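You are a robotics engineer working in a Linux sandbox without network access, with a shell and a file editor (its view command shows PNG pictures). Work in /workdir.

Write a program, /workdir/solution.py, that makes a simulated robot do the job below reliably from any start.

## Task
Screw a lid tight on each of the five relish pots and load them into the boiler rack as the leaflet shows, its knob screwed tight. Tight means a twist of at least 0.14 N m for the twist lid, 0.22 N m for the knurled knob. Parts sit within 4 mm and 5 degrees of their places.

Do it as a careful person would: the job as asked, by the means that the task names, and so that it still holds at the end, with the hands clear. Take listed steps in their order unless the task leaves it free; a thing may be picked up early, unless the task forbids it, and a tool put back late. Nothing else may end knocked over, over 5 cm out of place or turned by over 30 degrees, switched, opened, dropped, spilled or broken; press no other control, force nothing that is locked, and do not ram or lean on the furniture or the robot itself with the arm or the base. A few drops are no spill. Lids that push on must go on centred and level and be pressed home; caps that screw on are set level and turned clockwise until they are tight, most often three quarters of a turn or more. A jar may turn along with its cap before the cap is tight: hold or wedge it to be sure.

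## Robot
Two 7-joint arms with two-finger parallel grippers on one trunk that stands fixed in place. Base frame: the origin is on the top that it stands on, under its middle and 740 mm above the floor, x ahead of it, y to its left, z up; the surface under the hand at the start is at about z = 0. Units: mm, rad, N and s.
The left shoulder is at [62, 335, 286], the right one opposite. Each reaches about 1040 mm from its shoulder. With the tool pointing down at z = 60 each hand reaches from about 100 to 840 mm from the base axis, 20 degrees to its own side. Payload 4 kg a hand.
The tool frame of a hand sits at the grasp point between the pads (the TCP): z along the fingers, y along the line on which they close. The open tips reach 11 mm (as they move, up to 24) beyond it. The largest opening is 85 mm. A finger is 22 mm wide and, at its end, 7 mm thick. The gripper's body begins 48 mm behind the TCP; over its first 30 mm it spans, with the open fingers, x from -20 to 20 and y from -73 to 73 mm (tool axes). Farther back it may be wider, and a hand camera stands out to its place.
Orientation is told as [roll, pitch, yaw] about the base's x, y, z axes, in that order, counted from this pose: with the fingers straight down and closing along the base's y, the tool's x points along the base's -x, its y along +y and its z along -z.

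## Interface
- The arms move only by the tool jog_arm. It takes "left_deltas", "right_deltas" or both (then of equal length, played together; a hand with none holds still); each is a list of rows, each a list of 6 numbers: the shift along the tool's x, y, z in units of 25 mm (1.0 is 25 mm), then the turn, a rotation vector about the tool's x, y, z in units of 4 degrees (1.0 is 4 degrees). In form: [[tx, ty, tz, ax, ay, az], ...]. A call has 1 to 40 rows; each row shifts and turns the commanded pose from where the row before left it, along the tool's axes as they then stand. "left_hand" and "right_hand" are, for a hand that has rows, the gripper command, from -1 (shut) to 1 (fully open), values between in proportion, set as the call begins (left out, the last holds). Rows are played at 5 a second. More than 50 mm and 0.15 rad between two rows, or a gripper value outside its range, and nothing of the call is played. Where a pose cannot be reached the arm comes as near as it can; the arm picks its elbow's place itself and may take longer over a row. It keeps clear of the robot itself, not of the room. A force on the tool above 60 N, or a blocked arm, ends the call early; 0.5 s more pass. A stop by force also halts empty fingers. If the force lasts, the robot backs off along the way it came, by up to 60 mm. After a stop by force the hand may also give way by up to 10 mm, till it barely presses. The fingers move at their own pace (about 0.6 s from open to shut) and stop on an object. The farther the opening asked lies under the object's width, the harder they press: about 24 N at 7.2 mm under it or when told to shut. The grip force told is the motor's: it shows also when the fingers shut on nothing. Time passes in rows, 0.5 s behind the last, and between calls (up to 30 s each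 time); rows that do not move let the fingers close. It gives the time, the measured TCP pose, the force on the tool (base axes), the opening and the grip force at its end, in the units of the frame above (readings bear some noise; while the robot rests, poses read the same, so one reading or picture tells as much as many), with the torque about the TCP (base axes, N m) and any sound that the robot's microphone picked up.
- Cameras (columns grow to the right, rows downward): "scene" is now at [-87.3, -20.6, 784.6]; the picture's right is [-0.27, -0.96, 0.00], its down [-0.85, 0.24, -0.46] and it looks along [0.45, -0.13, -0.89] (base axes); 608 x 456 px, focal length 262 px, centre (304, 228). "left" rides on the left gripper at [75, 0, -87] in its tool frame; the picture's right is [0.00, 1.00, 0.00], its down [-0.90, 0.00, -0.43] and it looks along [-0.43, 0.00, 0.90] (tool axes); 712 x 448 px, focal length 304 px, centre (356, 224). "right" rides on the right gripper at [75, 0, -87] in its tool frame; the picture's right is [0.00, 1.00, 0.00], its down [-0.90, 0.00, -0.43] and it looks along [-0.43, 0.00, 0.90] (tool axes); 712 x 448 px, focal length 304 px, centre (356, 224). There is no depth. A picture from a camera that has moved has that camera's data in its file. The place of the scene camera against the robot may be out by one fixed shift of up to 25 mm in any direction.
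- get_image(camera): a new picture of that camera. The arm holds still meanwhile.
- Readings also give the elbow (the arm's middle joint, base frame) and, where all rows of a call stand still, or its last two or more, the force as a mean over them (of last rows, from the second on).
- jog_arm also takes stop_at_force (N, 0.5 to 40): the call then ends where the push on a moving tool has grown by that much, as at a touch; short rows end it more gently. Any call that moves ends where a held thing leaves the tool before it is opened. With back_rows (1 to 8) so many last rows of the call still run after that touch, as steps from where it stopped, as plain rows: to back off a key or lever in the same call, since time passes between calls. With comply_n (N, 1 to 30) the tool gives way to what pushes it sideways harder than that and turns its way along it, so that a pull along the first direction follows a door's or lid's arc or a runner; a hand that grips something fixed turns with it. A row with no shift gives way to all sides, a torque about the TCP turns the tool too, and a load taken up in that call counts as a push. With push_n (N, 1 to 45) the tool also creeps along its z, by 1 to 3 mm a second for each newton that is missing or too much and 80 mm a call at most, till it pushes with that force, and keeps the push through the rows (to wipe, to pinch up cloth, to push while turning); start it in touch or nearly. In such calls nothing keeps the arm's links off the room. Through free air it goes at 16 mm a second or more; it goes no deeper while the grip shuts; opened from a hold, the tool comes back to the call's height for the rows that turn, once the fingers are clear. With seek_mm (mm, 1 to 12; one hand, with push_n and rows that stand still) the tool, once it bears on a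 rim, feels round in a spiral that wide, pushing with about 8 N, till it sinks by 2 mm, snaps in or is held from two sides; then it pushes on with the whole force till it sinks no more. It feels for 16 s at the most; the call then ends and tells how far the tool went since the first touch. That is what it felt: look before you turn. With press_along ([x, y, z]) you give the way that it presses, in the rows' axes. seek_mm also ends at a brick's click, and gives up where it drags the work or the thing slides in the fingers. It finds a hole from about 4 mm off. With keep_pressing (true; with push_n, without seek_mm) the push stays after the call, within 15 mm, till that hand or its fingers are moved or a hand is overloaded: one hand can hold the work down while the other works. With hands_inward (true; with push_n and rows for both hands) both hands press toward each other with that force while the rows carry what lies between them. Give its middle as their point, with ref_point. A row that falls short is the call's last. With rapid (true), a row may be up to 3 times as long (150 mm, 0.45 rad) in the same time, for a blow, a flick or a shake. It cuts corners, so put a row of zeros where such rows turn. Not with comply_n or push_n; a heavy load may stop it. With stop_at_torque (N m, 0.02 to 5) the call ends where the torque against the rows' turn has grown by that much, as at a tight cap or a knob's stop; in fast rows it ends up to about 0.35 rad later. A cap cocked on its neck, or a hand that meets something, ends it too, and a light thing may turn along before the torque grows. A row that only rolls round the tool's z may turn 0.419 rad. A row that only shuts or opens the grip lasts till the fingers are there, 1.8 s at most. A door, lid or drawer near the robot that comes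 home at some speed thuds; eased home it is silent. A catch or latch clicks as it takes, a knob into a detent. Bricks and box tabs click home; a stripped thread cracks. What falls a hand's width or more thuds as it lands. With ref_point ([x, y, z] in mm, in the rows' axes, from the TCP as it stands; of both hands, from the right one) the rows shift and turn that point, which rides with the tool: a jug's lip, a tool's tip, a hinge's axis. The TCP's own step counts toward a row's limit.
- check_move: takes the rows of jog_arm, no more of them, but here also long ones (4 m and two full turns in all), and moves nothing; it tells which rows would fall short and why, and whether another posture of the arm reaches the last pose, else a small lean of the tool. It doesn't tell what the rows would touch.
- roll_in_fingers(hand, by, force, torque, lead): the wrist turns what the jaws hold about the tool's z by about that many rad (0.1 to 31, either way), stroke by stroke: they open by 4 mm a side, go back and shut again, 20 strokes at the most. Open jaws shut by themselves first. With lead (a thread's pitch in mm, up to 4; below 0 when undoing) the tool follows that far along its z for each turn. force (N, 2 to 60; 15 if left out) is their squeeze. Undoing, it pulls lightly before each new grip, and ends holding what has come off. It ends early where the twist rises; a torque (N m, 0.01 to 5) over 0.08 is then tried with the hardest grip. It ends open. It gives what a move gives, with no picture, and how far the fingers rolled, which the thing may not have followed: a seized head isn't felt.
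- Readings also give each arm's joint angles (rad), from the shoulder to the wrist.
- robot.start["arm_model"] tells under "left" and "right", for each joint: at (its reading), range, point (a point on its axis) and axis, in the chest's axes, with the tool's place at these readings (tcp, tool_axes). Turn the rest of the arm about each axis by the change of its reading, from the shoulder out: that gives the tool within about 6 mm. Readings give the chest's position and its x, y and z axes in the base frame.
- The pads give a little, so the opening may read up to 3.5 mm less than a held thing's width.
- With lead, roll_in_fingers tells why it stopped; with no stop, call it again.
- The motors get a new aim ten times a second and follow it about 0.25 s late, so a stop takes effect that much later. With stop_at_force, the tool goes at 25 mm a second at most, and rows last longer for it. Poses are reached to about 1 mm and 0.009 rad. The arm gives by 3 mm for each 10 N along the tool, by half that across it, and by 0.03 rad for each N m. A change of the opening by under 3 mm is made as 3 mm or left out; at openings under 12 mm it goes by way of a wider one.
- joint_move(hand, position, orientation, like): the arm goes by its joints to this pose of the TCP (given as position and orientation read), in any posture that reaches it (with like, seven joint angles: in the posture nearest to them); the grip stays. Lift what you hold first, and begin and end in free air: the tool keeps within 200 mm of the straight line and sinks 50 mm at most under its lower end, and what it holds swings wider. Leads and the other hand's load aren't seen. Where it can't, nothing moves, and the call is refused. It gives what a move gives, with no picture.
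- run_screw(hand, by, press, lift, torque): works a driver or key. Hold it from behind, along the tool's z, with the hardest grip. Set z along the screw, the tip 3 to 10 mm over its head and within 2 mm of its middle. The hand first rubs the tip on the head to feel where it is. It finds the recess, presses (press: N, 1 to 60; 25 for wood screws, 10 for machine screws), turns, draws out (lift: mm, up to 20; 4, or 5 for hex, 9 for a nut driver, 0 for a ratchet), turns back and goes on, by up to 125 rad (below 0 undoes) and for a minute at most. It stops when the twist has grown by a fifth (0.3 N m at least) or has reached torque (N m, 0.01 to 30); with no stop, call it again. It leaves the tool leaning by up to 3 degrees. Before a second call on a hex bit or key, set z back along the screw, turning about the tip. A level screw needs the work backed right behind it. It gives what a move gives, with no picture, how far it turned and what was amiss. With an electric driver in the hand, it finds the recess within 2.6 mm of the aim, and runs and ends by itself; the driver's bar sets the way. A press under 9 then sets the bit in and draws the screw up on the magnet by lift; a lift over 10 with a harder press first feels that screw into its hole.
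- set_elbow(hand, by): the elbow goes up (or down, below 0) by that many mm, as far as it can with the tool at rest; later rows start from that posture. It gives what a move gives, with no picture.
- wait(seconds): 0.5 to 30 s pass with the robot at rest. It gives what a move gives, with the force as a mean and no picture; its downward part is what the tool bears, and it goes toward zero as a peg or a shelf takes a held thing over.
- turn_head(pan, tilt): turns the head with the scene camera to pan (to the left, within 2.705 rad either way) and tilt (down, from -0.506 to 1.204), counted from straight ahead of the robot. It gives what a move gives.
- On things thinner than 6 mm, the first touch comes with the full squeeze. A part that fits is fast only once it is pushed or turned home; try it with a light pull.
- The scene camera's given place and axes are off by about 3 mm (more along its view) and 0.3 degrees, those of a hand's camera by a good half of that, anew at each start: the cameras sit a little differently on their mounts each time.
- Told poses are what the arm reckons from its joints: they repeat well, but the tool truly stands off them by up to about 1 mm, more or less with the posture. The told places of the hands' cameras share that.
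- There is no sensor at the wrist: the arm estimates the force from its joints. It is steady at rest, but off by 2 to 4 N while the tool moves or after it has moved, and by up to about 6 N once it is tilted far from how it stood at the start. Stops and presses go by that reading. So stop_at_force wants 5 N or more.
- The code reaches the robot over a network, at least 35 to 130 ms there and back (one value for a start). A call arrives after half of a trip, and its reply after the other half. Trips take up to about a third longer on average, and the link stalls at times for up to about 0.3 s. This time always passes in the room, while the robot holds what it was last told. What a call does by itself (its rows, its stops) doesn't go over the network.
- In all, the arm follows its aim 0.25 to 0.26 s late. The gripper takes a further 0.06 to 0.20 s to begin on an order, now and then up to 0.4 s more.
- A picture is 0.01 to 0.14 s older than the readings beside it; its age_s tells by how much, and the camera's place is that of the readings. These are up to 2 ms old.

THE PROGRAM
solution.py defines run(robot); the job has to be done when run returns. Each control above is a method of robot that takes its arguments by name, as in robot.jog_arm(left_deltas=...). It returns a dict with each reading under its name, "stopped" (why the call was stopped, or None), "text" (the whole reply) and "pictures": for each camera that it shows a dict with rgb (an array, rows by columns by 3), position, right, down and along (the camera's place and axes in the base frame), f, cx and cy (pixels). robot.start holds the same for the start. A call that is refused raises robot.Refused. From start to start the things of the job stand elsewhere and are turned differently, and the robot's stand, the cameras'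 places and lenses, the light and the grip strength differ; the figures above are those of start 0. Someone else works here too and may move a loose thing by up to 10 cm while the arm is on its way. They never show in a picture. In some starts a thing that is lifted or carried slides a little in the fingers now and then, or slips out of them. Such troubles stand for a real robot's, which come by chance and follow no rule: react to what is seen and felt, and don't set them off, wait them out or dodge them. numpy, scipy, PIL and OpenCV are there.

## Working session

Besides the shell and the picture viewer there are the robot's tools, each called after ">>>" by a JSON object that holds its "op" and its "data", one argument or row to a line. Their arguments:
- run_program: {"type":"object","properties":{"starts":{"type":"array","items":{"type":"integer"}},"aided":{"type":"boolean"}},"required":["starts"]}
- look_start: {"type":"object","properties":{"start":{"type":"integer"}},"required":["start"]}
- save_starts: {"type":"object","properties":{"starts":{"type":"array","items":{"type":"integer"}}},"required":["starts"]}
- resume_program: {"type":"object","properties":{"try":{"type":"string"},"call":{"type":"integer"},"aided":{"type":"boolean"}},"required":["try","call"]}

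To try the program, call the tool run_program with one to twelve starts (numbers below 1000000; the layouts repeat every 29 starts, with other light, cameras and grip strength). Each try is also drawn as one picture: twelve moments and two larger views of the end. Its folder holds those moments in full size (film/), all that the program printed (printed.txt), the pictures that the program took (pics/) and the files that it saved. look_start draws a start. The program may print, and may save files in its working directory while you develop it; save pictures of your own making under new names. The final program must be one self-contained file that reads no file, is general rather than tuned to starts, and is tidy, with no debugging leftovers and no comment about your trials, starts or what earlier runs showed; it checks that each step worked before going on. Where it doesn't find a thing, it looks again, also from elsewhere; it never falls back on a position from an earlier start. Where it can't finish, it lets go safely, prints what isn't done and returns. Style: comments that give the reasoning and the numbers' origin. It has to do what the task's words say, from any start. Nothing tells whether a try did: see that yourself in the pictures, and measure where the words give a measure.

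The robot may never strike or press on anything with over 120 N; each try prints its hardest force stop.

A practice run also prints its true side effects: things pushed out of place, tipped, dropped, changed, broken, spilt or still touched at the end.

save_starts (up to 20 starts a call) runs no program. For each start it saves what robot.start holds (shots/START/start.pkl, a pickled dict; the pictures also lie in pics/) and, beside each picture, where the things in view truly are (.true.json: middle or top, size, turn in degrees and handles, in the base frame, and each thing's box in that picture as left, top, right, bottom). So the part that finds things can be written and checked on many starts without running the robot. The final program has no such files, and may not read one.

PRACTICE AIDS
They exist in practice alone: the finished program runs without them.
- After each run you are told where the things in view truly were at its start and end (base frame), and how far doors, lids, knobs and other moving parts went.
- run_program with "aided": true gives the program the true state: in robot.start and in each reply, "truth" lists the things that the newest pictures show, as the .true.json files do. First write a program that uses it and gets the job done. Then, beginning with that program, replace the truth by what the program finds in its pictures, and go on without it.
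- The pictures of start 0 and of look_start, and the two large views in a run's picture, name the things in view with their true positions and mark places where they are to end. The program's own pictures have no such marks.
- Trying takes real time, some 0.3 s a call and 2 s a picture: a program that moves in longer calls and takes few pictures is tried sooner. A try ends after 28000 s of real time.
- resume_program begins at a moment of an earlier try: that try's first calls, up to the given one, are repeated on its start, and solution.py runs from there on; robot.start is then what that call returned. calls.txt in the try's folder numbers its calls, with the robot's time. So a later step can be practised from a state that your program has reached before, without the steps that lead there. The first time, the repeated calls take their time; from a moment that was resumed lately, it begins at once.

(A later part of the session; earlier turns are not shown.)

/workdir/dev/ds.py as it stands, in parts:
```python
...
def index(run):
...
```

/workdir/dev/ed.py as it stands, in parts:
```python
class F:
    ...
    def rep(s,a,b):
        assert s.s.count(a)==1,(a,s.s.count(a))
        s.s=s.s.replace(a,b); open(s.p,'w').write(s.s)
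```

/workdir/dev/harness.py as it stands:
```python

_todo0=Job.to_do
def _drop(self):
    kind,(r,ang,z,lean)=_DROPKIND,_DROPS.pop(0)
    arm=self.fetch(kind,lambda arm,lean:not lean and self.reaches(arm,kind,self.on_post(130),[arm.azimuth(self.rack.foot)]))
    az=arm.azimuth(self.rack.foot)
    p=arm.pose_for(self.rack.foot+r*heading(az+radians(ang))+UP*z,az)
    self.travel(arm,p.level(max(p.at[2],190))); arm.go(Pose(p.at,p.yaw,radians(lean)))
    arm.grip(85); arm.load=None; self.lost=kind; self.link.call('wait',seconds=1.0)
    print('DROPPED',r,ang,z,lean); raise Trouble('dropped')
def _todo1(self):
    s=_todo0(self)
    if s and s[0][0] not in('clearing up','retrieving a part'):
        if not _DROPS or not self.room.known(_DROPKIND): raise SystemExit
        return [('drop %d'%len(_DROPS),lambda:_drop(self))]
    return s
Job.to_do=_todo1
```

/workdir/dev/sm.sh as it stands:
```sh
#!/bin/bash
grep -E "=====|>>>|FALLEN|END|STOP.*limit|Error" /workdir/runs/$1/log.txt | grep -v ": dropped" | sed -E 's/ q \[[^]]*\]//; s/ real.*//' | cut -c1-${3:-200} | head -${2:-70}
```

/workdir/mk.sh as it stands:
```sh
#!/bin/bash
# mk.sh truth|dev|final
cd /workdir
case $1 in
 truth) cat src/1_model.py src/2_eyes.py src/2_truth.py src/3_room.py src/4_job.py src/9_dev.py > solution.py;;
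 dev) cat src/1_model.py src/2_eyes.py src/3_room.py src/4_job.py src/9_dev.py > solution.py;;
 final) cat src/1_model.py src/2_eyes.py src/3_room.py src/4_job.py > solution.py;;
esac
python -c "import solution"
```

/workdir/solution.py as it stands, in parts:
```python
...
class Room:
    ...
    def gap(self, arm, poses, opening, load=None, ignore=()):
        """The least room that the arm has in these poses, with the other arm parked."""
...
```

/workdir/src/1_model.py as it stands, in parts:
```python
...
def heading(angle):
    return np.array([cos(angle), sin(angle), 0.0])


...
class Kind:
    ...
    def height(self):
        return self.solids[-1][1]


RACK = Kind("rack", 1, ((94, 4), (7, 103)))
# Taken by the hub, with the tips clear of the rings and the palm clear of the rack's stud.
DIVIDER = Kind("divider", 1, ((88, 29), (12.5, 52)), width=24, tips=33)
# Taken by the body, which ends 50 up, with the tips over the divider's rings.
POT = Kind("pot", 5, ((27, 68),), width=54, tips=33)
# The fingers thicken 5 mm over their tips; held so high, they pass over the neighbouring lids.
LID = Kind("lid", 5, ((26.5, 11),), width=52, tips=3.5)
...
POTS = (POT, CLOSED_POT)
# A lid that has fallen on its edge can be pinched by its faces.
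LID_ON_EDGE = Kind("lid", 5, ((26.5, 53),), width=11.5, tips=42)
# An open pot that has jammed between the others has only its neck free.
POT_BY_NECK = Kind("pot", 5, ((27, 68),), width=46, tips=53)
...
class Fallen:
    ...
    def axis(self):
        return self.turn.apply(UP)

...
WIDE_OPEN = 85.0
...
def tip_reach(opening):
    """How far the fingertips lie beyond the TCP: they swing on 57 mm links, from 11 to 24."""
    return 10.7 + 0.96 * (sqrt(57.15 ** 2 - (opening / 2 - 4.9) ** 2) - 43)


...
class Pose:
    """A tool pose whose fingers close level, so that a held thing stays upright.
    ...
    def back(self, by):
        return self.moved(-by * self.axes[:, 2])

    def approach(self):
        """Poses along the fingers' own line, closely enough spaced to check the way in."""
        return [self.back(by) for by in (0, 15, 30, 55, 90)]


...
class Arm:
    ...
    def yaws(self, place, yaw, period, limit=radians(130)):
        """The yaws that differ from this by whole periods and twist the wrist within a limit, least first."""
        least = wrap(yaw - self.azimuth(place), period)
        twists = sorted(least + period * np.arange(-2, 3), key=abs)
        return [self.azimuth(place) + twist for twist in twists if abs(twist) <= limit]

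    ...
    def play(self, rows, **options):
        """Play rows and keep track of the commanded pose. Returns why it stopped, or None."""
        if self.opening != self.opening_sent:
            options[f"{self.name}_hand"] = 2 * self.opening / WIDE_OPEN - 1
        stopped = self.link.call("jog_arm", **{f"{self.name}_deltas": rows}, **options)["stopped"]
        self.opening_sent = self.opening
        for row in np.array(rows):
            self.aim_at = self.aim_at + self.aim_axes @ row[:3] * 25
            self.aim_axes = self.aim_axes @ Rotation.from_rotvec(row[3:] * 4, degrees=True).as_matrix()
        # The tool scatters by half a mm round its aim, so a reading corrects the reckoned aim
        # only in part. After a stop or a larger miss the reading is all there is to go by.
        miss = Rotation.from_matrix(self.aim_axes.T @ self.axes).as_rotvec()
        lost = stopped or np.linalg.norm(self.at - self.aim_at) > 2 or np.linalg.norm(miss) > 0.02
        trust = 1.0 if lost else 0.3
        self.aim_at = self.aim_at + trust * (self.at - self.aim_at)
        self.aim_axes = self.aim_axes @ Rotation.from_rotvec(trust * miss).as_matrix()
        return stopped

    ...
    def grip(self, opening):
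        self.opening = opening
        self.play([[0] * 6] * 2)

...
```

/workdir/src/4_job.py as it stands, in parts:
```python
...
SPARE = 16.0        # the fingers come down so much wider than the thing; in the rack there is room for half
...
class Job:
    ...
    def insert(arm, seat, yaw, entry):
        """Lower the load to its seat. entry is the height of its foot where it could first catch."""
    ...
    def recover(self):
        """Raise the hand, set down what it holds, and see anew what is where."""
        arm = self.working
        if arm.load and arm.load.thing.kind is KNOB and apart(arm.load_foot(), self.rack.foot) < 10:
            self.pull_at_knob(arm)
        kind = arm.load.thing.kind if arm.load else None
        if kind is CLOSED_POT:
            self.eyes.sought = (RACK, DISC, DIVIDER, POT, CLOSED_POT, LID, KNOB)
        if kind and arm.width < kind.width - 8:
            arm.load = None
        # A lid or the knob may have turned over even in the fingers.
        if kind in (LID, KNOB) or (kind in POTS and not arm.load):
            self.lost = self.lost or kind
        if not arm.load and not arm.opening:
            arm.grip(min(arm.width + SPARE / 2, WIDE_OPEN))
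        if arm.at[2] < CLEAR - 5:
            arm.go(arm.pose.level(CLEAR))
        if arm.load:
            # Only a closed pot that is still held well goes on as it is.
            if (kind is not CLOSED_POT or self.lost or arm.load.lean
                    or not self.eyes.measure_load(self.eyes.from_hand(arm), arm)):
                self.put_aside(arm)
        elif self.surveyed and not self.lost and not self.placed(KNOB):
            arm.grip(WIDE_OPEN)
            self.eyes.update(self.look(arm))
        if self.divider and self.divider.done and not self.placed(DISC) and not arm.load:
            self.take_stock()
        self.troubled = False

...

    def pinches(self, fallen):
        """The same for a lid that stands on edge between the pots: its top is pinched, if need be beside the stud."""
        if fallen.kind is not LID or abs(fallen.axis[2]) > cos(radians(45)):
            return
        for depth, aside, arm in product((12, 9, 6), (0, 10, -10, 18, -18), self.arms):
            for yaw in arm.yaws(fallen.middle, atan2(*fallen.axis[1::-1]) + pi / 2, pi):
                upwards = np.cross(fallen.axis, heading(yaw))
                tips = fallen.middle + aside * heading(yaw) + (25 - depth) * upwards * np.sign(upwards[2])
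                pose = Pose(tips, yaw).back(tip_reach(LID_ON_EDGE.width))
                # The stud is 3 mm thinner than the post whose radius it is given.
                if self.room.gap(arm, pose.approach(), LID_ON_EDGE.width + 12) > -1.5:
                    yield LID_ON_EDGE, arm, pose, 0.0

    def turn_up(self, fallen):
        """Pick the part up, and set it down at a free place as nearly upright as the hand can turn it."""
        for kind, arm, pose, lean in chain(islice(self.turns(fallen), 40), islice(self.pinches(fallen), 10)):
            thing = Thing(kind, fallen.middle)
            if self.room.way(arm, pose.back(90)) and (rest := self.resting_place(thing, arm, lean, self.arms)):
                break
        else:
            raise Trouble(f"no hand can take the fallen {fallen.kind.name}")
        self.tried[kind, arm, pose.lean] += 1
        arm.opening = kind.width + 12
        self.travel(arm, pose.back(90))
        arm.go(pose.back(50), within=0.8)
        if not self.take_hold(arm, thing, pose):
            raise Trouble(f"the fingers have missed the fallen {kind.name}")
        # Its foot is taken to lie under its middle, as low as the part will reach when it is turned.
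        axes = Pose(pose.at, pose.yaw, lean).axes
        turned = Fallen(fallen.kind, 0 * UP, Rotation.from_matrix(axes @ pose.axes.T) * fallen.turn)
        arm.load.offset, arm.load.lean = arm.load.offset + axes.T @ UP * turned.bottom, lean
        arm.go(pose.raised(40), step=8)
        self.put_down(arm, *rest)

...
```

>>> {"op": "resume_program", "data": {
  "try": "040_start200",
  "call": 485,
  "aided": true
}}

```text
start 200: the program ran to its end; ended at 1664 s after 337 calls; force stops 0; side effects: none; picture: runs/045_start200/film.png
truly, at the start (base frame, mm): boiler rack middle [300.0, 180.0, 52.0], turned -90.0 degrees; ring divider middle [435.0, -210.0, 26.0], turned -99.0 degrees; relish pot middle [161.0, 329.0, 34.0], turned 148.0 degrees; relish pot middle [366.0, 410.0, 34.0], turned -87.0 degrees; relish pot middle [253.0, 355.0, 34.0], turned 150.0 degrees; clamp disc middle [375.0, 586.0, 9.0], turned 179.0 degrees; twist lid middle [221.0, -100.0, 6.0], turned -54.0 degrees; twist lid middle [473.0, 43.0, 6.0], turned -110.0 degrees; twist lid middle [303.0, -13.0, 6.0], turned 166.0 degrees; twist lid middle [143.0, 237.0, 6.0], turned -98.0 degrees; twist lid middle [179.0, 1.0, 6.0], turned -136.0 degrees; knurled knob middle [443.0, -64.0, 17.0], turned 65.0 degrees; leaflet middle [630.0, 172.0, 133.0], turned -91.0 degrees
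truly, at the end (base frame, mm): boiler rack middle [300.0, 180.0, 52.0], turned -90.0 degrees; ring divider middle [298.0, 174.0, 30.0], turned -18.0 degrees; relish pot middle [245.0, 180.0, 38.0], turned 169.0 degrees; relish pot middle [283.0, 127.0, 38.0], turned -178.0 degrees; relish pot middle [345.0, 147.0, 38.0], turned 57.0 degrees; relish pot middle [283.0, 233.0, 38.0], turned 85.0 degrees; relish pot middle [372.0, 271.0, 27.0], turned -138.0 degrees; clamp disc middle [375.0, 586.0, 9.0], turned 179.0 degrees; twist lid middle [351.0, 293.0, 27.0], turned 42.0 degrees; twist lid middle [345.0, 147.0, 69.0], turned -175.0 degrees; twist lid middle [245.0, 180.0, 69.0], turned 130.0 degrees; twist lid middle [283.0, 233.0, 69.0], turned -52.0 degrees; twist lid middle [283.0, 127.0, 69.0], turned 151.0 degrees; knurled knob middle [443.0, -64.0, 17.0], turned 65.0 degrees; leaflet middle [529.0, -730.0, 133.0], turned -90.0 degrees
drop 7: dropped
drop 6: dropped
drop 5: dropped
drop 4: dropped
drop 3: dropped
retrieving a part: no hand can take the fallen closed pot
retrieving a part: no hand can take the fallen closed pot
retrieving a part: no hand can take the fallen closed pot
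retrieving a part: no hand can take the fallen closed pot
retrieving a part: no hand can take the fallen closed pot
retrieving a part: no hand can take the fallen closed pot
retrieving a part: no hand can take the fallen closed pot
retrieving a part: no hand can take the fallen closed pot
Not done: retrieving a part, fetching the pots, setting the lids, setting the disc, setting the knob, tightening the knob
```

```bash
cd /workdir; dev/sm.sh 045_start200 90 170
```

```text
===== drop 7 call 0
>>> DROPPED ring 12 -60 80 0
===== clearing up call 7
===== retrieving a part call 11
    FALLEN closed pot True at [330.0, 208.0, 75.0] [0.95, 0.87, 0.03] middle [336.5, 209.2, 52.9] tilt 18 way -168 bottom 14.1 cpu 25 [([345.0, 147.0, 38.0], 0), ([282.0,
    FALLEN closed pot True at [451.0, 235.0, 35.0] [1.0, 0.92, 0.02] middle [459.8, 224.6, 35.1] tilt 0 way 22 bottom 1.9 cpu 27 [([459.0, 226.0, 34.0], 0)]
===== drop 6 call 46
>>> DROPPED ring 40 170 120 0
===== clearing up call 63
===== retrieving a part call 69
    FALLEN closed pot True at [347.0, 225.0, 75.0] [0.87, 0.95, 0.02] middle [347.9, 220.6, 52.7] tilt 87 way 73 bottom 26.6 cpu 20 [([283.0, 233.0, 38.0], 0), ([346.0, 2
    FALLEN closed pot True at [429.0, 46.0, 35.0] [0.95, 0.94, 0.02] middle [433.8, 52.4, 36.6] tilt 1 way -37 bottom 3.2 cpu 26 [([434.0, 53.0, 34.0], 0)]
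===== drop 5 call 109
>>> DROPPED ring 8 20 42 0
===== clearing up call 124
===== retrieving a part call 128
    FALLEN closed pot True at [338.0, 207.0, 75.0] [0.94, 0.94, 0.02] middle [340.1, 204.3, 53.6] tilt 27 way -132 bottom 13.1 cpu 23 [([345.0, 147.0, 38.0], 0), ([283.0,
    FALLEN closed pot True at [433.0, 289.0, 35.0] [1.0, 0.91, 0.01] middle [430.7, 300.3, 34.5] tilt 1 way -42 bottom 1.2 cpu 23 [([433.0, 301.0, 34.0], 0)]
===== drop 4 call 163
>>> DROPPED ring 0 0 60 0
===== clearing up call 178
===== retrieving a part call 184
    FALLEN closed pot True at [346.0, 211.0, 75.0] [0.98, 0.89, 0.04] middle [344.8, 208.2, 39.0] tilt 3 way 54 bottom 4.7 cpu 23 [([345.0, 147.0, 38.0], 0), ([283.0, 233
===== drop 3 call 195
>>> DROPPED table 0 70 110 25
===== clearing up call 210
===== retrieving a part call 214
    FALLEN closed pot True at [370.0, 265.0, 35.0] [1.0, 0.93, 0.01] middle [370.8, 271.9, 25.1] tilt 89 way 131 bottom -0.2 cpu 25 [([372.0, 271.0, 27.0], 90)]
>>> retrieving a part: no hand can take the fallen closed pot
===== clearing up call 225
===== retrieving a part call 229
    FALLEN closed pot True at [369.0, 265.0, 35.0] [1.0, 0.93, 0.02] middle [370.2, 271.8, 24.9] tilt 88 way 131 bottom -0.4 cpu 23 [([372.0, 271.0, 27.0], 90)]
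>>> retrieving a part: no hand can take the fallen closed pot
===== clearing up call 240
===== retrieving a part call 244
    FALLEN closed pot True at [370.0, 265.0, 35.0] [1.0, 0.92, 0.01] middle [370.2, 272.1, 25.4] tilt 88 way 131 bottom -0.1 cpu 24 [([372.0, 271.0, 27.0], 90)]
>>> retrieving a part: no hand can take the fallen closed pot
===== clearing up call 255
===== retrieving a part call 259
    FALLEN closed pot True at [370.0, 265.0, 35.0] [1.0, 0.93, 0.02] middle [370.5, 271.8, 25.2] tilt 88 way 132 bottom -0.1 cpu 28 [([372.0, 271.0, 27.0], 90)]
>>> retrieving a part: no hand can take the fallen closed pot
===== clearing up call 270
===== retrieving a part call 274
    FALLEN closed pot True at [369.0, 264.0, 35.0] [1.0, 0.92, 0.01] middle [370.6, 272.0, 25.7] tilt 88 way 131 bottom 0.4 cpu 22 [([372.0, 271.0, 27.0], 90)]
>>> retrieving a part: no hand can take the fallen closed pot
===== clearing up call 285
===== retrieving a part call 289
    FALLEN closed pot True at [370.0, 265.0, 35.0] [1.0, 0.92, 0.01] middle [370.5, 271.8, 25.9] tilt 89 way 131 bottom 0.5 cpu 20 [([372.0, 271.0, 27.0], 90)]
>>> retrieving a part: no hand can take the fallen closed pot
===== clearing up call 300
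===== retrieving a part call 304
    FALLEN closed pot True at [370.0, 265.0, 35.0] [1.0, 0.93, 0.01] middle [370.4, 272.0, 25.4] tilt 89 way 132 bottom 0.2 cpu 26 [([372.0, 271.0, 27.0], 90)]
>>> retrieving a part: no hand can take the fallen closed pot
===== clearing up call 315
===== retrieving a part call 319
    FALLEN closed pot True at [370.0, 265.0, 35.0] [1.0, 0.92, 0.01] middle [370.6, 272.2, 25.3] tilt 89 way 132 bottom 0.1 cpu 23 [([372.0, 271.0, 27.0], 90)]
>>> retrieving a part: no hand can take the fallen closed pot
===== clearing up call 330
===== retrieving a part call 334
>>> Not done: retrieving a part, fetching the pots, setting the lids, setting the disc, setting the knob, tightening the knob
===== end call 336
END R(300,180,0 y-90 t0) V(298,174,4 y-18 t0) P(245,180,4 y169 t0) P(283,127,4 y-178 t0) P(345,147,4 y57 t0) P(283,233,4 y85 t0) P(372,271,-11 y-138 t90) D(375,586,0 y179
```

```bash
cd /workdir; python - <<'E'
import sys; sys.path.insert(0,'dev')
from ed import F
f=F('1_model.py')
f.rep('''# A lid that has fallen on its edge can be pinched by its faces.
LID_ON_EDGE = Kind("lid", 5, ((26.5, 53),), width=11.5, tips=42)
''','')
f.rep('''        return self.solids[-1][1]

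''','''        return self.solids[-1][1]

    def on_its_side(self):
        """The same part when it lies on its side and is pinched by its ends."""
        solid = float(np.hypot(self.radius, self.height / 2)), 2 * self.radius
        return replace(self, solids=(solid,), width=self.height, tips=self.radius)

''')
f=F('4_job.py')
a=f.s.index('    def pinches(self'); b=f.s.index('    def turn_up(self')
f.rep(f.s[a:b],'''    def pinches(self, fallen):
        """The same for a part that lies on its side with no room there: by its ends it is brought into the open."""
        if abs(fallen.axis[2]) > cos(radians(45 if fallen.kind is LID else 20)):
            return
        kind = fallen.kind.on_its_side()
        # Of a lid between the pots only the top can be had, and that perhaps only beside the stud.
        for share, aside, arm in product((0, 0.5, 0.63, 0.75), (0, 10, -10, 18, -18), self.arms):
            for yaw in arm.yaws(fallen.middle, atan2(*fallen.axis[1::-1]) + pi / 2, pi):
                upwards = np.cross(fallen.axis, heading(yaw))
                tips = fallen.middle + aside * heading(yaw) + share * kind.tips * upwards * np.sign(upwards[2])
                pose = Pose(tips, yaw).back(tip_reach(kind.width))
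                # The stud is 3 mm thinner than the post whose radius it is given.
                if self.room.gap(arm, pose.approach(), kind.width + 12) > -1.5:
                    yield kind, arm, pose, 0.0

''')
f.rep("if abs(fallen.axis[2]) > cos(radians(45 if fallen.kind is LID else 20)):","if abs(fallen.axis[2]) > sin(radians(45 if fallen.kind is LID else 20)):")
E
grep -n "retrieving a part call" runs/045_start200/log.txt | sed -n 5,6p; python dev/mkres.py 045_start200 225;  cat dev/harness2.py >> solution.py; echo "_DROPKIND=CLOSED_POT; _DROPS=[('ring',6,200,60,0),('ring',33,-95,115,0),('ring',38,-70,115,0)]" >> solution.py; grep -n "^225\|^ *710" runs/045_start200/calls.txt | head -3; tail -2 runs/045_start200/calls.txt | cut -c1-100
```

```text
212:===== retrieving a part call 214 real 721 cpu 199
228:===== retrieving a part call 229 real 784 cpu 227
225:225 423.8 s jog_arm
710:710 1363.7 s get_image
821 1663.6 s jog_arm
822 1663.7 s get_image
```

>>> {"op": "resume_program", "data": {
  "try": "045_start200",
  "call": 710,
  "aided": true
}}

```text
start 200: the program ran to its end; ended at 1432 s after 40 calls; force stops 0; side effects: sk twist0 is still touched; sk relish4 is still touched; picture: runs/046_start200/film.png
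truly, at the start (base frame, mm): boiler rack middle [300.0, 180.0, 52.0], turned -90.0 degrees; ring divider middle [435.0, -210.0, 26.0], turned -99.0 degrees; relish pot middle [161.0, 329.0, 34.0], turned 148.0 degrees; relish pot middle [366.0, 410.0, 34.0], turned -87.0 degrees; relish pot middle [253.0, 355.0, 34.0], turned 150.0 degrees; clamp disc middle [375.0, 586.0, 9.0], turned 179.0 degrees; twist lid middle [221.0, -100.0, 6.0], turned -54.0 degrees; twist lid middle [473.0, 43.0, 6.0], turned -110.0 degrees; twist lid middle [303.0, -13.0, 6.0], turned 166.0 degrees; twist lid middle [143.0, 237.0, 6.0], turned -98.0 degrees; twist lid middle [179.0, 1.0, 6.0], turned -136.0 degrees; knurled knob middle [443.0, -64.0, 17.0], turned 65.0 degrees; leaflet middle [630.0, 172.0, 133.0], turned -91.0 degrees
truly, at the end (base frame, mm): boiler rack middle [300.0, 180.0, 52.0], turned -90.0 degrees; ring divider middle [298.0, 174.0, 30.0], turned -18.0 degrees; relish pot middle [245.0, 180.0, 38.0], turned 169.0 degrees; relish pot middle [283.0, 127.0, 38.0], turned -178.0 degrees; relish pot middle [345.0, 147.0, 38.0], turned 57.0 degrees; relish pot middle [283.0, 233.0, 38.0], turned 85.0 degrees; relish pot middle [425.0, 318.0, 27.0], turned 179.0 degrees; clamp disc middle [375.0, 586.0, 9.0], turned 179.0 degrees; twist lid middle [425.0, 349.0, 27.0], turned -1.0 degrees; twist lid middle [345.0, 147.0, 69.0], turned -175.0 degrees; twist lid middle [245.0, 180.0, 69.0], turned 130.0 degrees; twist lid middle [283.0, 233.0, 69.0], turned -52.0 degrees; twist lid middle [283.0, 127.0, 69.0], turned 151.0 degrees; knurled knob middle [443.0, -64.0, 17.0], turned 65.0 degrees; leaflet middle [630.0, 172.0, 133.0], turned -91.0 degrees; leaflet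 middle [529.0, -730.0, 133.0], turned -90.0 degrees
retrieving a part: jog_arm was refused: 1.0305882352941174 is not a number from -1 to 1
clearing up: jog_arm was refused: 1.0305882352941174 is not a number from -1 to 1
clearing up: jog_arm was refused: 1.0305882352941174 is not a number from -1 to 1
clearing up: jog_arm was refused: 1.0305882352941174 is not a number from -1 to 1
clearing up: jog_arm was refused: 1.0305882352941174 is not a number from -1 to 1
clearing up: jog_arm was refused: 1.0305882352941174 is not a number from -1 to 1
clearing up: jog_arm was refused: 1.0305882352941174 is not a number from -1 to 1
clearing up: jog_arm was refused: 1.0305882352941174 is not a number from -1 to 1
clearing up: jog_arm was refused: 1.0305882352941174 is not a number from -1 to 1
drawing back: jog_arm was refused: 1.0305882352941174 is not a number from -1 to 1
Not done: clearing up, retrieving a part, fetching the pots, setting the lids, setting the disc, setting the knob, tightening the knob
```

```bash
cd /workdir; dev/sm.sh 046_start200 50 170
```

```text
===== clearing up call 0
===== retrieving a part call 4
    FALLEN closed pot True at [370.0, 265.0, 35.0] [1.0, 0.92, 0.01] middle [370.8, 271.7, 26.1] tilt 89 way 131 bottom 0.7 cpu 20 [([372.0, 271.0, 27.0], 90)]
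>>> retrieving a part: jog_arm was refused: 1.0305882352941174 is not a number from -1 to 1
===== clearing up call 28
>>> clearing up: jog_arm was refused: 1.0305882352941174 is not a number from -1 to 1
===== clearing up call 28
>>> clearing up: jog_arm was refused: 1.0305882352941174 is not a number from -1 to 1
===== clearing up call 28
>>> clearing up: jog_arm was refused: 1.0305882352941174 is not a number from -1 to 1
===== clearing up call 28
>>> clearing up: jog_arm was refused: 1.0305882352941174 is not a number from -1 to 1
===== clearing up call 28
>>> clearing up: jog_arm was refused: 1.0305882352941174 is not a number from -1 to 1
===== clearing up call 28
>>> clearing up: jog_arm was refused: 1.0305882352941174 is not a number from -1 to 1
===== clearing up call 28
>>> clearing up: jog_arm was refused: 1.0305882352941174 is not a number from -1 to 1
===== clearing up call 28
>>> clearing up: jog_arm was refused: 1.0305882352941174 is not a number from -1 to 1
===== clearing up call 28
>>> drawing back: jog_arm was refused: 1.0305882352941174 is not a number from -1 to 1
>>> Not done: clearing up, retrieving a part, fetching the pots, setting the lids, setting the disc, setting the knob, tightening the knob
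===== end call 29
END R(300,180,0 y-90 t0) V(298,174,4 y-18 t0) P(245,180,4 y169 t0) P(283,127,4 y-178 t0) P(345,147,4 y57 t0) P(283,233,4 y85 t0) P(425,318,-11 y179 t90) D(375,586,0 y179 
```

```bash
cd /workdir; python - <<'E'
import sys; sys.path.insert(0,'dev')
from ed import F
F('1_model.py').rep('= 2 * self.opening / WIDE_OPEN - 1','= min(2 * self.opening / WIDE_OPEN - 1, 1.0)')
F('4_job.py').rep('arm.grip(min(arm.width + SPARE / 2, WIDE_OPEN))','arm.grip(arm.width + SPARE / 2)')
E
python dev/mkres.py 045_start200 225;  cat dev/harness2.py >> solution.py; echo "_DROPKIND=CLOSED_POT; _DROPS=[('ring',6,200,60,0),('ring',33,-95,115,0),('ring',38,-70,115,0)]" >> solution.py
```

```text
(no output)
```

>>> {"op": "resume_program", "data": {
  "try": "045_start200",
  "call": 710,
  "aided": true
}}

```text
start 200: the program ran to its end; ended at 1913 s after 238 calls; force stops 0; side effects: none; picture: runs/047_start200/film.png
truly, at the start (base frame, mm): boiler rack middle [300.0, 180.0, 52.0], turned -90.0 degrees; ring divider middle [435.0, -210.0, 26.0], turned -99.0 degrees; relish pot middle [161.0, 329.0, 34.0], turned 148.0 degrees; relish pot middle [366.0, 410.0, 34.0], turned -87.0 degrees; relish pot middle [253.0, 355.0, 34.0], turned 150.0 degrees; clamp disc middle [375.0, 586.0, 9.0], turned 179.0 degrees; twist lid middle [221.0, -100.0, 6.0], turned -54.0 degrees; twist lid middle [473.0, 43.0, 6.0], turned -110.0 degrees; twist lid middle [303.0, -13.0, 6.0], turned 166.0 degrees; twist lid middle [143.0, 237.0, 6.0], turned -98.0 degrees; twist lid middle [179.0, 1.0, 6.0], turned -136.0 degrees; knurled knob middle [443.0, -64.0, 17.0], turned 65.0 degrees; leaflet middle [630.0, 172.0, 133.0], turned -91.0 degrees
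truly, at the end (base frame, mm): boiler rack middle [300.0, 180.0, 52.0], turned -90.0 degrees; ring divider middle [298.0, 175.0, 30.0], turned -18.0 degrees; relish pot middle [245.0, 180.0, 38.0], turned 169.0 degrees; relish pot middle [283.0, 127.0, 38.0], turned -178.0 degrees; relish pot middle [345.0, 148.0, 38.0], turned 57.0 degrees; relish pot middle [283.0, 233.0, 38.0], turned 85.0 degrees; relish pot middle [680.0, 477.0, 34.0], turned 100.0 degrees; clamp disc middle [375.0, 586.0, 9.0], turned 179.0 degrees; twist lid middle [680.0, 477.0, 65.0], turned 162.0 degrees; twist lid middle [345.0, 148.0, 69.0], turned -175.0 degrees; twist lid middle [245.0, 180.0, 69.0], turned 130.0 degrees; twist lid middle [283.0, 233.0, 69.0], turned -52.0 degrees; twist lid middle [283.0, 127.0, 69.0], turned 151.0 degrees; knurled knob middle [443.0, -64.0, 17.0], turned 65.0 degrees; leaflet middle [630.0, 172.0, 133.0], turned -91.0 degrees; leaflet middle [529.0, -730.0, 133.0], turned -90.0 degrees
drop 3: dropped
drop 2: dropped
drop 1: dropped
```

```bash
cd /workdir; dev/sm.sh 047_start200 40 170
```

```text
===== clearing up call 0
===== retrieving a part call 4
    FALLEN closed pot True at [370.0, 265.0, 35.0] [1.0, 0.93, 0.02] middle [370.4, 272.2, 25.6] tilt 88 way 131 bottom 0.1 cpu 22 [([372.0, 271.0, 27.0], 90)]
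    FALLEN closed pot True at [422.0, 321.0, 35.0] [0.88, 0.91, 0.02] middle [417.4, 321.3, 24.0] tilt 88 way 88 bottom -1.7 cpu 17 [([420.0, 319.0, 27.0], 90)]
    FALLEN closed pot True at [656.0, 476.0, 35.0] [0.94, 0.94, 0.01] middle [653.0, 480.1, 35.2] tilt 1 way -25 bottom 1.6 cpu 25 [([655.0, 480.0, 34.0], 0)]
===== drop 3 call 68
>>> DROPPED ring 6 200 60 0
===== clearing up call 83
===== retrieving a part call 89
    FALLEN closed pot True at [346.0, 214.0, 75.0] [0.98, 0.88, 0.05] middle [341.9, 211.1, 40.2] tilt 8 way 15 bottom 4.1 cpu 25 [([345.0, 148.0, 38.0], 0), ([283.0, 233
===== drop 2 call 100
>>> DROPPED ring 33 -95 115 0
===== clearing up call 115
===== retrieving a part call 119
    FALLEN closed pot True at [460.0, 334.0, 35.0] [1.0, 0.81, 0.03] middle [461.6, 340.9, 24.4] tilt 87 way -130 bottom -1.4 cpu 19 [([466.0, 344.0, 27.0], 90)]
    FALLEN closed pot True at [443.0, -5.0, 35.0] [0.84, 0.88, 0.03] middle [407.8, 25.0, 35.3] tilt 4 way -41 bottom 0.7 cpu 21 [([410.0, 24.0, 34.0], 0)]
===== drop 1 call 169
>>> DROPPED ring 38 -70 115 0
===== clearing up call 184
===== retrieving a part call 190
    FALLEN closed pot True at [488.0, 317.0, 35.0] [0.99, 0.92, 0.03] middle [490.9, 323.4, 25.2] tilt 88 way -26 bottom -0.5 cpu 17 [([489.0, 325.0, 27.0], 90)]
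    FALLEN closed pot True at [670.0, 477.0, 35.0] [0.96, 0.93, 0.01] middle [678.7, 476.2, 34.7] tilt 1 way 36 bottom 1.3 cpu 16 [([680.0, 477.0, 34.0], 0)]
===== end call 237
END R(300,180,0 y-90 t0) V(298,175,4 y-18 t0) P(245,180,4 y169 t0) P(283,127,4 y-178 t0) P(345,148,4 y57 t0) P(283,233,4 y85 t0) P(680,477,0 y100 t0) D(375,586,0 y179 t0)
```

```bash
cd /workdir; for r in 024 026 028 030 040; do for d in runs/${r}_*; do s=$(grep -h "slipped\|left the tool\|leaves the\|no longer" $d/printed.txt | cut -c1-70 | sort | uniq -c | tr -s ' ' | tr '\n' ';'); [ -n "$s" ] && echo "${d#runs/}: $s"; done; done; ls -d runs/0{24,26,28,30,40}_* | wc -l
python dev/mkres.py 040_start200 434; cat dev/harness.py >> solution.py; echo "_DROPKIND=LID; _DROPS=[(25,0,110,60),(20,100,115,65),(60,200,110,20),(22,250,115,65),(110,40,130,30)]" >> solution.py
```

```text
024_start11:  1 setting the pots: the left arm stopped in row 5 (left hand): the held ;
024_start27:  1 lifting a pot to tighten its lid: the left arm stopped in row 6 (left ;
026_start121:  1 setting the lids: the left arm stopped in row 19 (left hand): the held;
026_start130:  1 seating a pot: the left arm stopped in row 5 (left hand): the held thi;
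026_start131:  1 setting the divider: the right arm stopped in row 8 (right hand): the ;
028_start136:  1 setting the disc: the left arm stopped in row 4 (left hand): the held ;
028_start138:  1 setting the lids: the right arm stopped in row 12 (right hand): the he;
028_start140:  1 seating a pot: the closed pot has slipped in the fingers;
028_start141:  1 lifting a pot to tighten its lid: the right arm stopped in row 4 (righ; 1 setting the divider: the right arm stopped in row 11 (right hand): the; 1 setting the knob: the left arm stopped in row 8 (left hand): the held ;
028_start142:  1 lifting a pot to tighten its lid: the right arm stopped in row 6 (righ;
030_start122:  1 lifting a pot to tighten its lid: the left arm stopped in row 7 (left ; 1 seating a pot: the left arm stopped in row 5 (left hand): the held thi;
040_start202:  1 seating a pot: the right arm stopped in row 6 (right hand): the held t;
040_start211:  1 setting the lids: the right arm stopped in row 4 (right hand): the hel;
46
```

>>> {"op": "resume_program", "data": {
  "try": "040_start200",
  "call": 434,
  "aided": true
}}

```text
start 200: the program ran to its end; ended at 1744 s after 443 calls; force stops 0; side effects: none; picture: runs/048_start200/film.png
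truly, at the start (base frame, mm): boiler rack middle [300.0, 180.0, 52.0], turned -90.0 degrees; ring divider middle [435.0, -210.0, 26.0], turned -99.0 degrees; relish pot middle [161.0, 329.0, 34.0], turned 148.0 degrees; relish pot middle [366.0, 410.0, 34.0], turned -87.0 degrees; relish pot middle [253.0, 355.0, 34.0], turned 150.0 degrees; clamp disc middle [375.0, 586.0, 9.0], turned 179.0 degrees; twist lid middle [221.0, -100.0, 6.0], turned -54.0 degrees; twist lid middle [473.0, 43.0, 6.0], turned -110.0 degrees; twist lid middle [303.0, -13.0, 6.0], turned 166.0 degrees; twist lid middle [143.0, 237.0, 6.0], turned -98.0 degrees; twist lid middle [179.0, 1.0, 6.0], turned -136.0 degrees; knurled knob middle [443.0, -64.0, 17.0], turned 65.0 degrees; leaflet middle [630.0, 172.0, 133.0], turned -91.0 degrees
truly, at the end (base frame, mm): boiler rack middle [300.0, 180.0, 52.0], turned -90.0 degrees; ring divider middle [298.0, 174.0, 30.0], turned -18.0 degrees; relish pot middle [245.0, 180.0, 38.0], turned 169.0 degrees; relish pot middle [284.0, 126.0, 38.0], turned -178.0 degrees; relish pot middle [345.0, 147.0, 38.0], turned 58.0 degrees; relish pot middle [283.0, 233.0, 38.0], turned 85.0 degrees; relish pot middle [346.0, 213.0, 38.0], turned 128.0 degrees; twist lid middle [546.0, -141.0, 6.0], turned 61.0 degrees; twist lid middle [345.0, 147.0, 69.0], turned -174.0 degrees; twist lid middle [245.0, 180.0, 69.0], turned 130.0 degrees; twist lid middle [283.0, 233.0, 69.0], turned -52.0 degrees; twist lid middle [284.0, 126.0, 69.0], turned 151.0 degrees; knurled knob middle [443.0, -64.0, 17.0], turned 65.0 degrees; leaflet middle [630.0, 172.0, 133.0], turned -91.0 degrees; leaflet middle [529.0, -730.0, 133.0], turned -90.0 degrees
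drop 5: dropped
drop 4: the left hand did not get to its aim
drop 3: dropped
drop 2: dropped
drop 1: dropped
retrieving a part: no clear way for the right arm
clearing up: the right hand did not get to its aim
clearing up: the right hand did not get to its aim
clearing up: the right hand did not get to its aim
clearing up: the right hand did not get to its aim
clearing up: the right hand did not get to its aim
```

```bash
cd /workdir; dev/sm.sh 048_start200 50 170
```

```text
===== drop 5 call 0
>>> DROPPED 25 0 110 60
===== clearing up call 16
===== retrieving a part call 20
    FALLEN lid True at [415.0, 229.0, 10.0] [1.0, 0.98, 0.11] middle [415.0, 227.6, 6.2] tilt 5 way 62 bottom -1.2 cpu 6 [([414.0, 229.0, 6.0], 180)]
    FALLEN lid True at [442.0, -172.0, 10.0] [1.0, 0.99, 0.03] middle [450.1, -171.7, 4.0] tilt 179 way 60 bottom -1.6 cpu 5 [([452.0, -172.0, 6.0], 0)]
===== drop 4 call 78
>>> drop 4: the left hand did not get to its aim
===== clearing up call 95
===== retrieving a part call 107
    FALLEN lid True at [359.0, -2.0, 10.0] [0.98, 0.98, 0.06] middle [355.5, 0.6, 4.0] tilt 180 way 15 bottom -1.1 cpu 9 [([357.0, 0.0, 6.0], 0)]
===== drop 3 call 129
>>> DROPPED 60 200 110 20
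===== clearing up call 147
===== retrieving a part call 151
    FALLEN lid True at [314.0, 127.0, 75.0] [0.19, 0.9, 0.05] middle [296.7, 130.7, 78.9] tilt 180 way -77 bottom 73.9 cpu 6 []
    FALLEN lid True at [335.0, 3.0, 10.0] [0.98, 0.98, 0.07] middle [331.0, 2.3, 3.7] tilt 3 way 176 bottom -2.7 cpu 8 [([332.0, 2.0, 6.0], 0)]
===== drop 2 call 199
>>> DROPPED 22 250 115 65
===== clearing up call 214
===== retrieving a part call 218
    FALLEN lid True at [315.0, 192.0, 75.0] [0.92, 0.87, 0.03] middle [314.9, 189.3, 56.0] tilt 76 way 35 bottom 30.2 cpu 9 [([314.0, 190.0, 58.0], 106)]
    FALLEN lid True at [431.0, 285.0, 10.0] [1.0, 0.98, 0.07] middle [429.0, 284.8, 4.8] tilt 179 way -27 bottom -0.6 cpu 7 []
    FALLEN lid True at [424.0, 430.0, 10.0] [0.96, 0.96, 0.05] middle [429.1, 435.0, 5.6] tilt 179 way 73 bottom -0.0 cpu 5 [([429.0, 436.0, 6.0], 0)]
===== drop 1 call 300
>>> DROPPED 110 40 130 30
===== clearing up call 313
===== retrieving a part call 319
    FALLEN lid True at [500.0, 118.0, 10.0] [0.96, 0.99, 0.12] middle [505.9, 114.7, 6.6] tilt 179 way -100 bottom 1.2 cpu 5 [([505.0, 116.0, 6.0], 180)]
>>> retrieving a part: no clear way for the right arm
===== clearing up call 353
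>>> clearing up: the right hand did not get to its aim
===== clearing up call 357
>>> clearing up: the right hand did not get to its aim
===== clearing up call 361
>>> clearing up: the right hand did not get to its aim
===== clearing up call 365
>>> clearing up: the right hand did not get to its aim
===== clearing up call 369
>>> clearing up: the right hand did not get to its aim
===== clearing up call 373
===== retrieving a part call 384
    FALLEN lid True at [487.0, 105.0, 10.0] [1.0, 0.98, 0.07] middle [490.1, 101.4, 4.8] tilt 177 way -40 bottom -1.7 cpu 9 [([489.0, 103.0, 6.0], 180)]
    FALLEN lid True at [536.0, -144.0, 10.0] [1.0, 0.99, 0.06] middle [544.6, -141.0, 4.1] tilt 2 way -148 bottom -2.0 cpu 7 [([546.0, -141.0, 6.0], 0)]
===== end call 442
END R(300,180,0 y-90 t0) V(298,174,4 y-18 t0) P(245,180,4 y169 t0) P(284,126,4 y-178 t0) P(345,147,4 y58 t0) P(283,233,4 y85 t0) P(346,213,4 y128 t0) L(546,-141,0 y61 t0)
```

```bash
cd /workdir && ls && wc -l src/* && cat mk.sh && ls runs | tail -20
```

```text
dev
lay.py
mk.sh
pics
runs
shots
solution.py
src
src_030
src_040
start0
v
   448 src/1_model.py
   529 src/2_eyes.py
    52 src/2_truth.py
   147 src/3_room.py
   887 src/4_job.py
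   117 src/9_dev.py
  2180 total
#!/bin/bash
# mk.sh truth|dev|final
cd /workdir
case $1 in
 truth) cat src/1_model.py src/2_eyes.py src/2_truth.py src/3_room.py src/4_job.py src/9_dev.py > solution.py;;
 dev) cat src/1_model.py src/2_eyes.py src/3_room.py src/4_job.py src/9_dev.py > solution.py;;
 final) cat src/1_model.py src/2_eyes.py src/3_room.py src/4_job.py > solution.py;;
esac
python -c "import solution"
040_start200
040_start201
040_start202
040_start203
040_start204
040_start205
040_start206
040_start207
040_start208
040_start209
040_start210
040_start211
041_start200
042_start200
043_start200
044_start200
045_start200
046_start200
047_start200
048_start200
```

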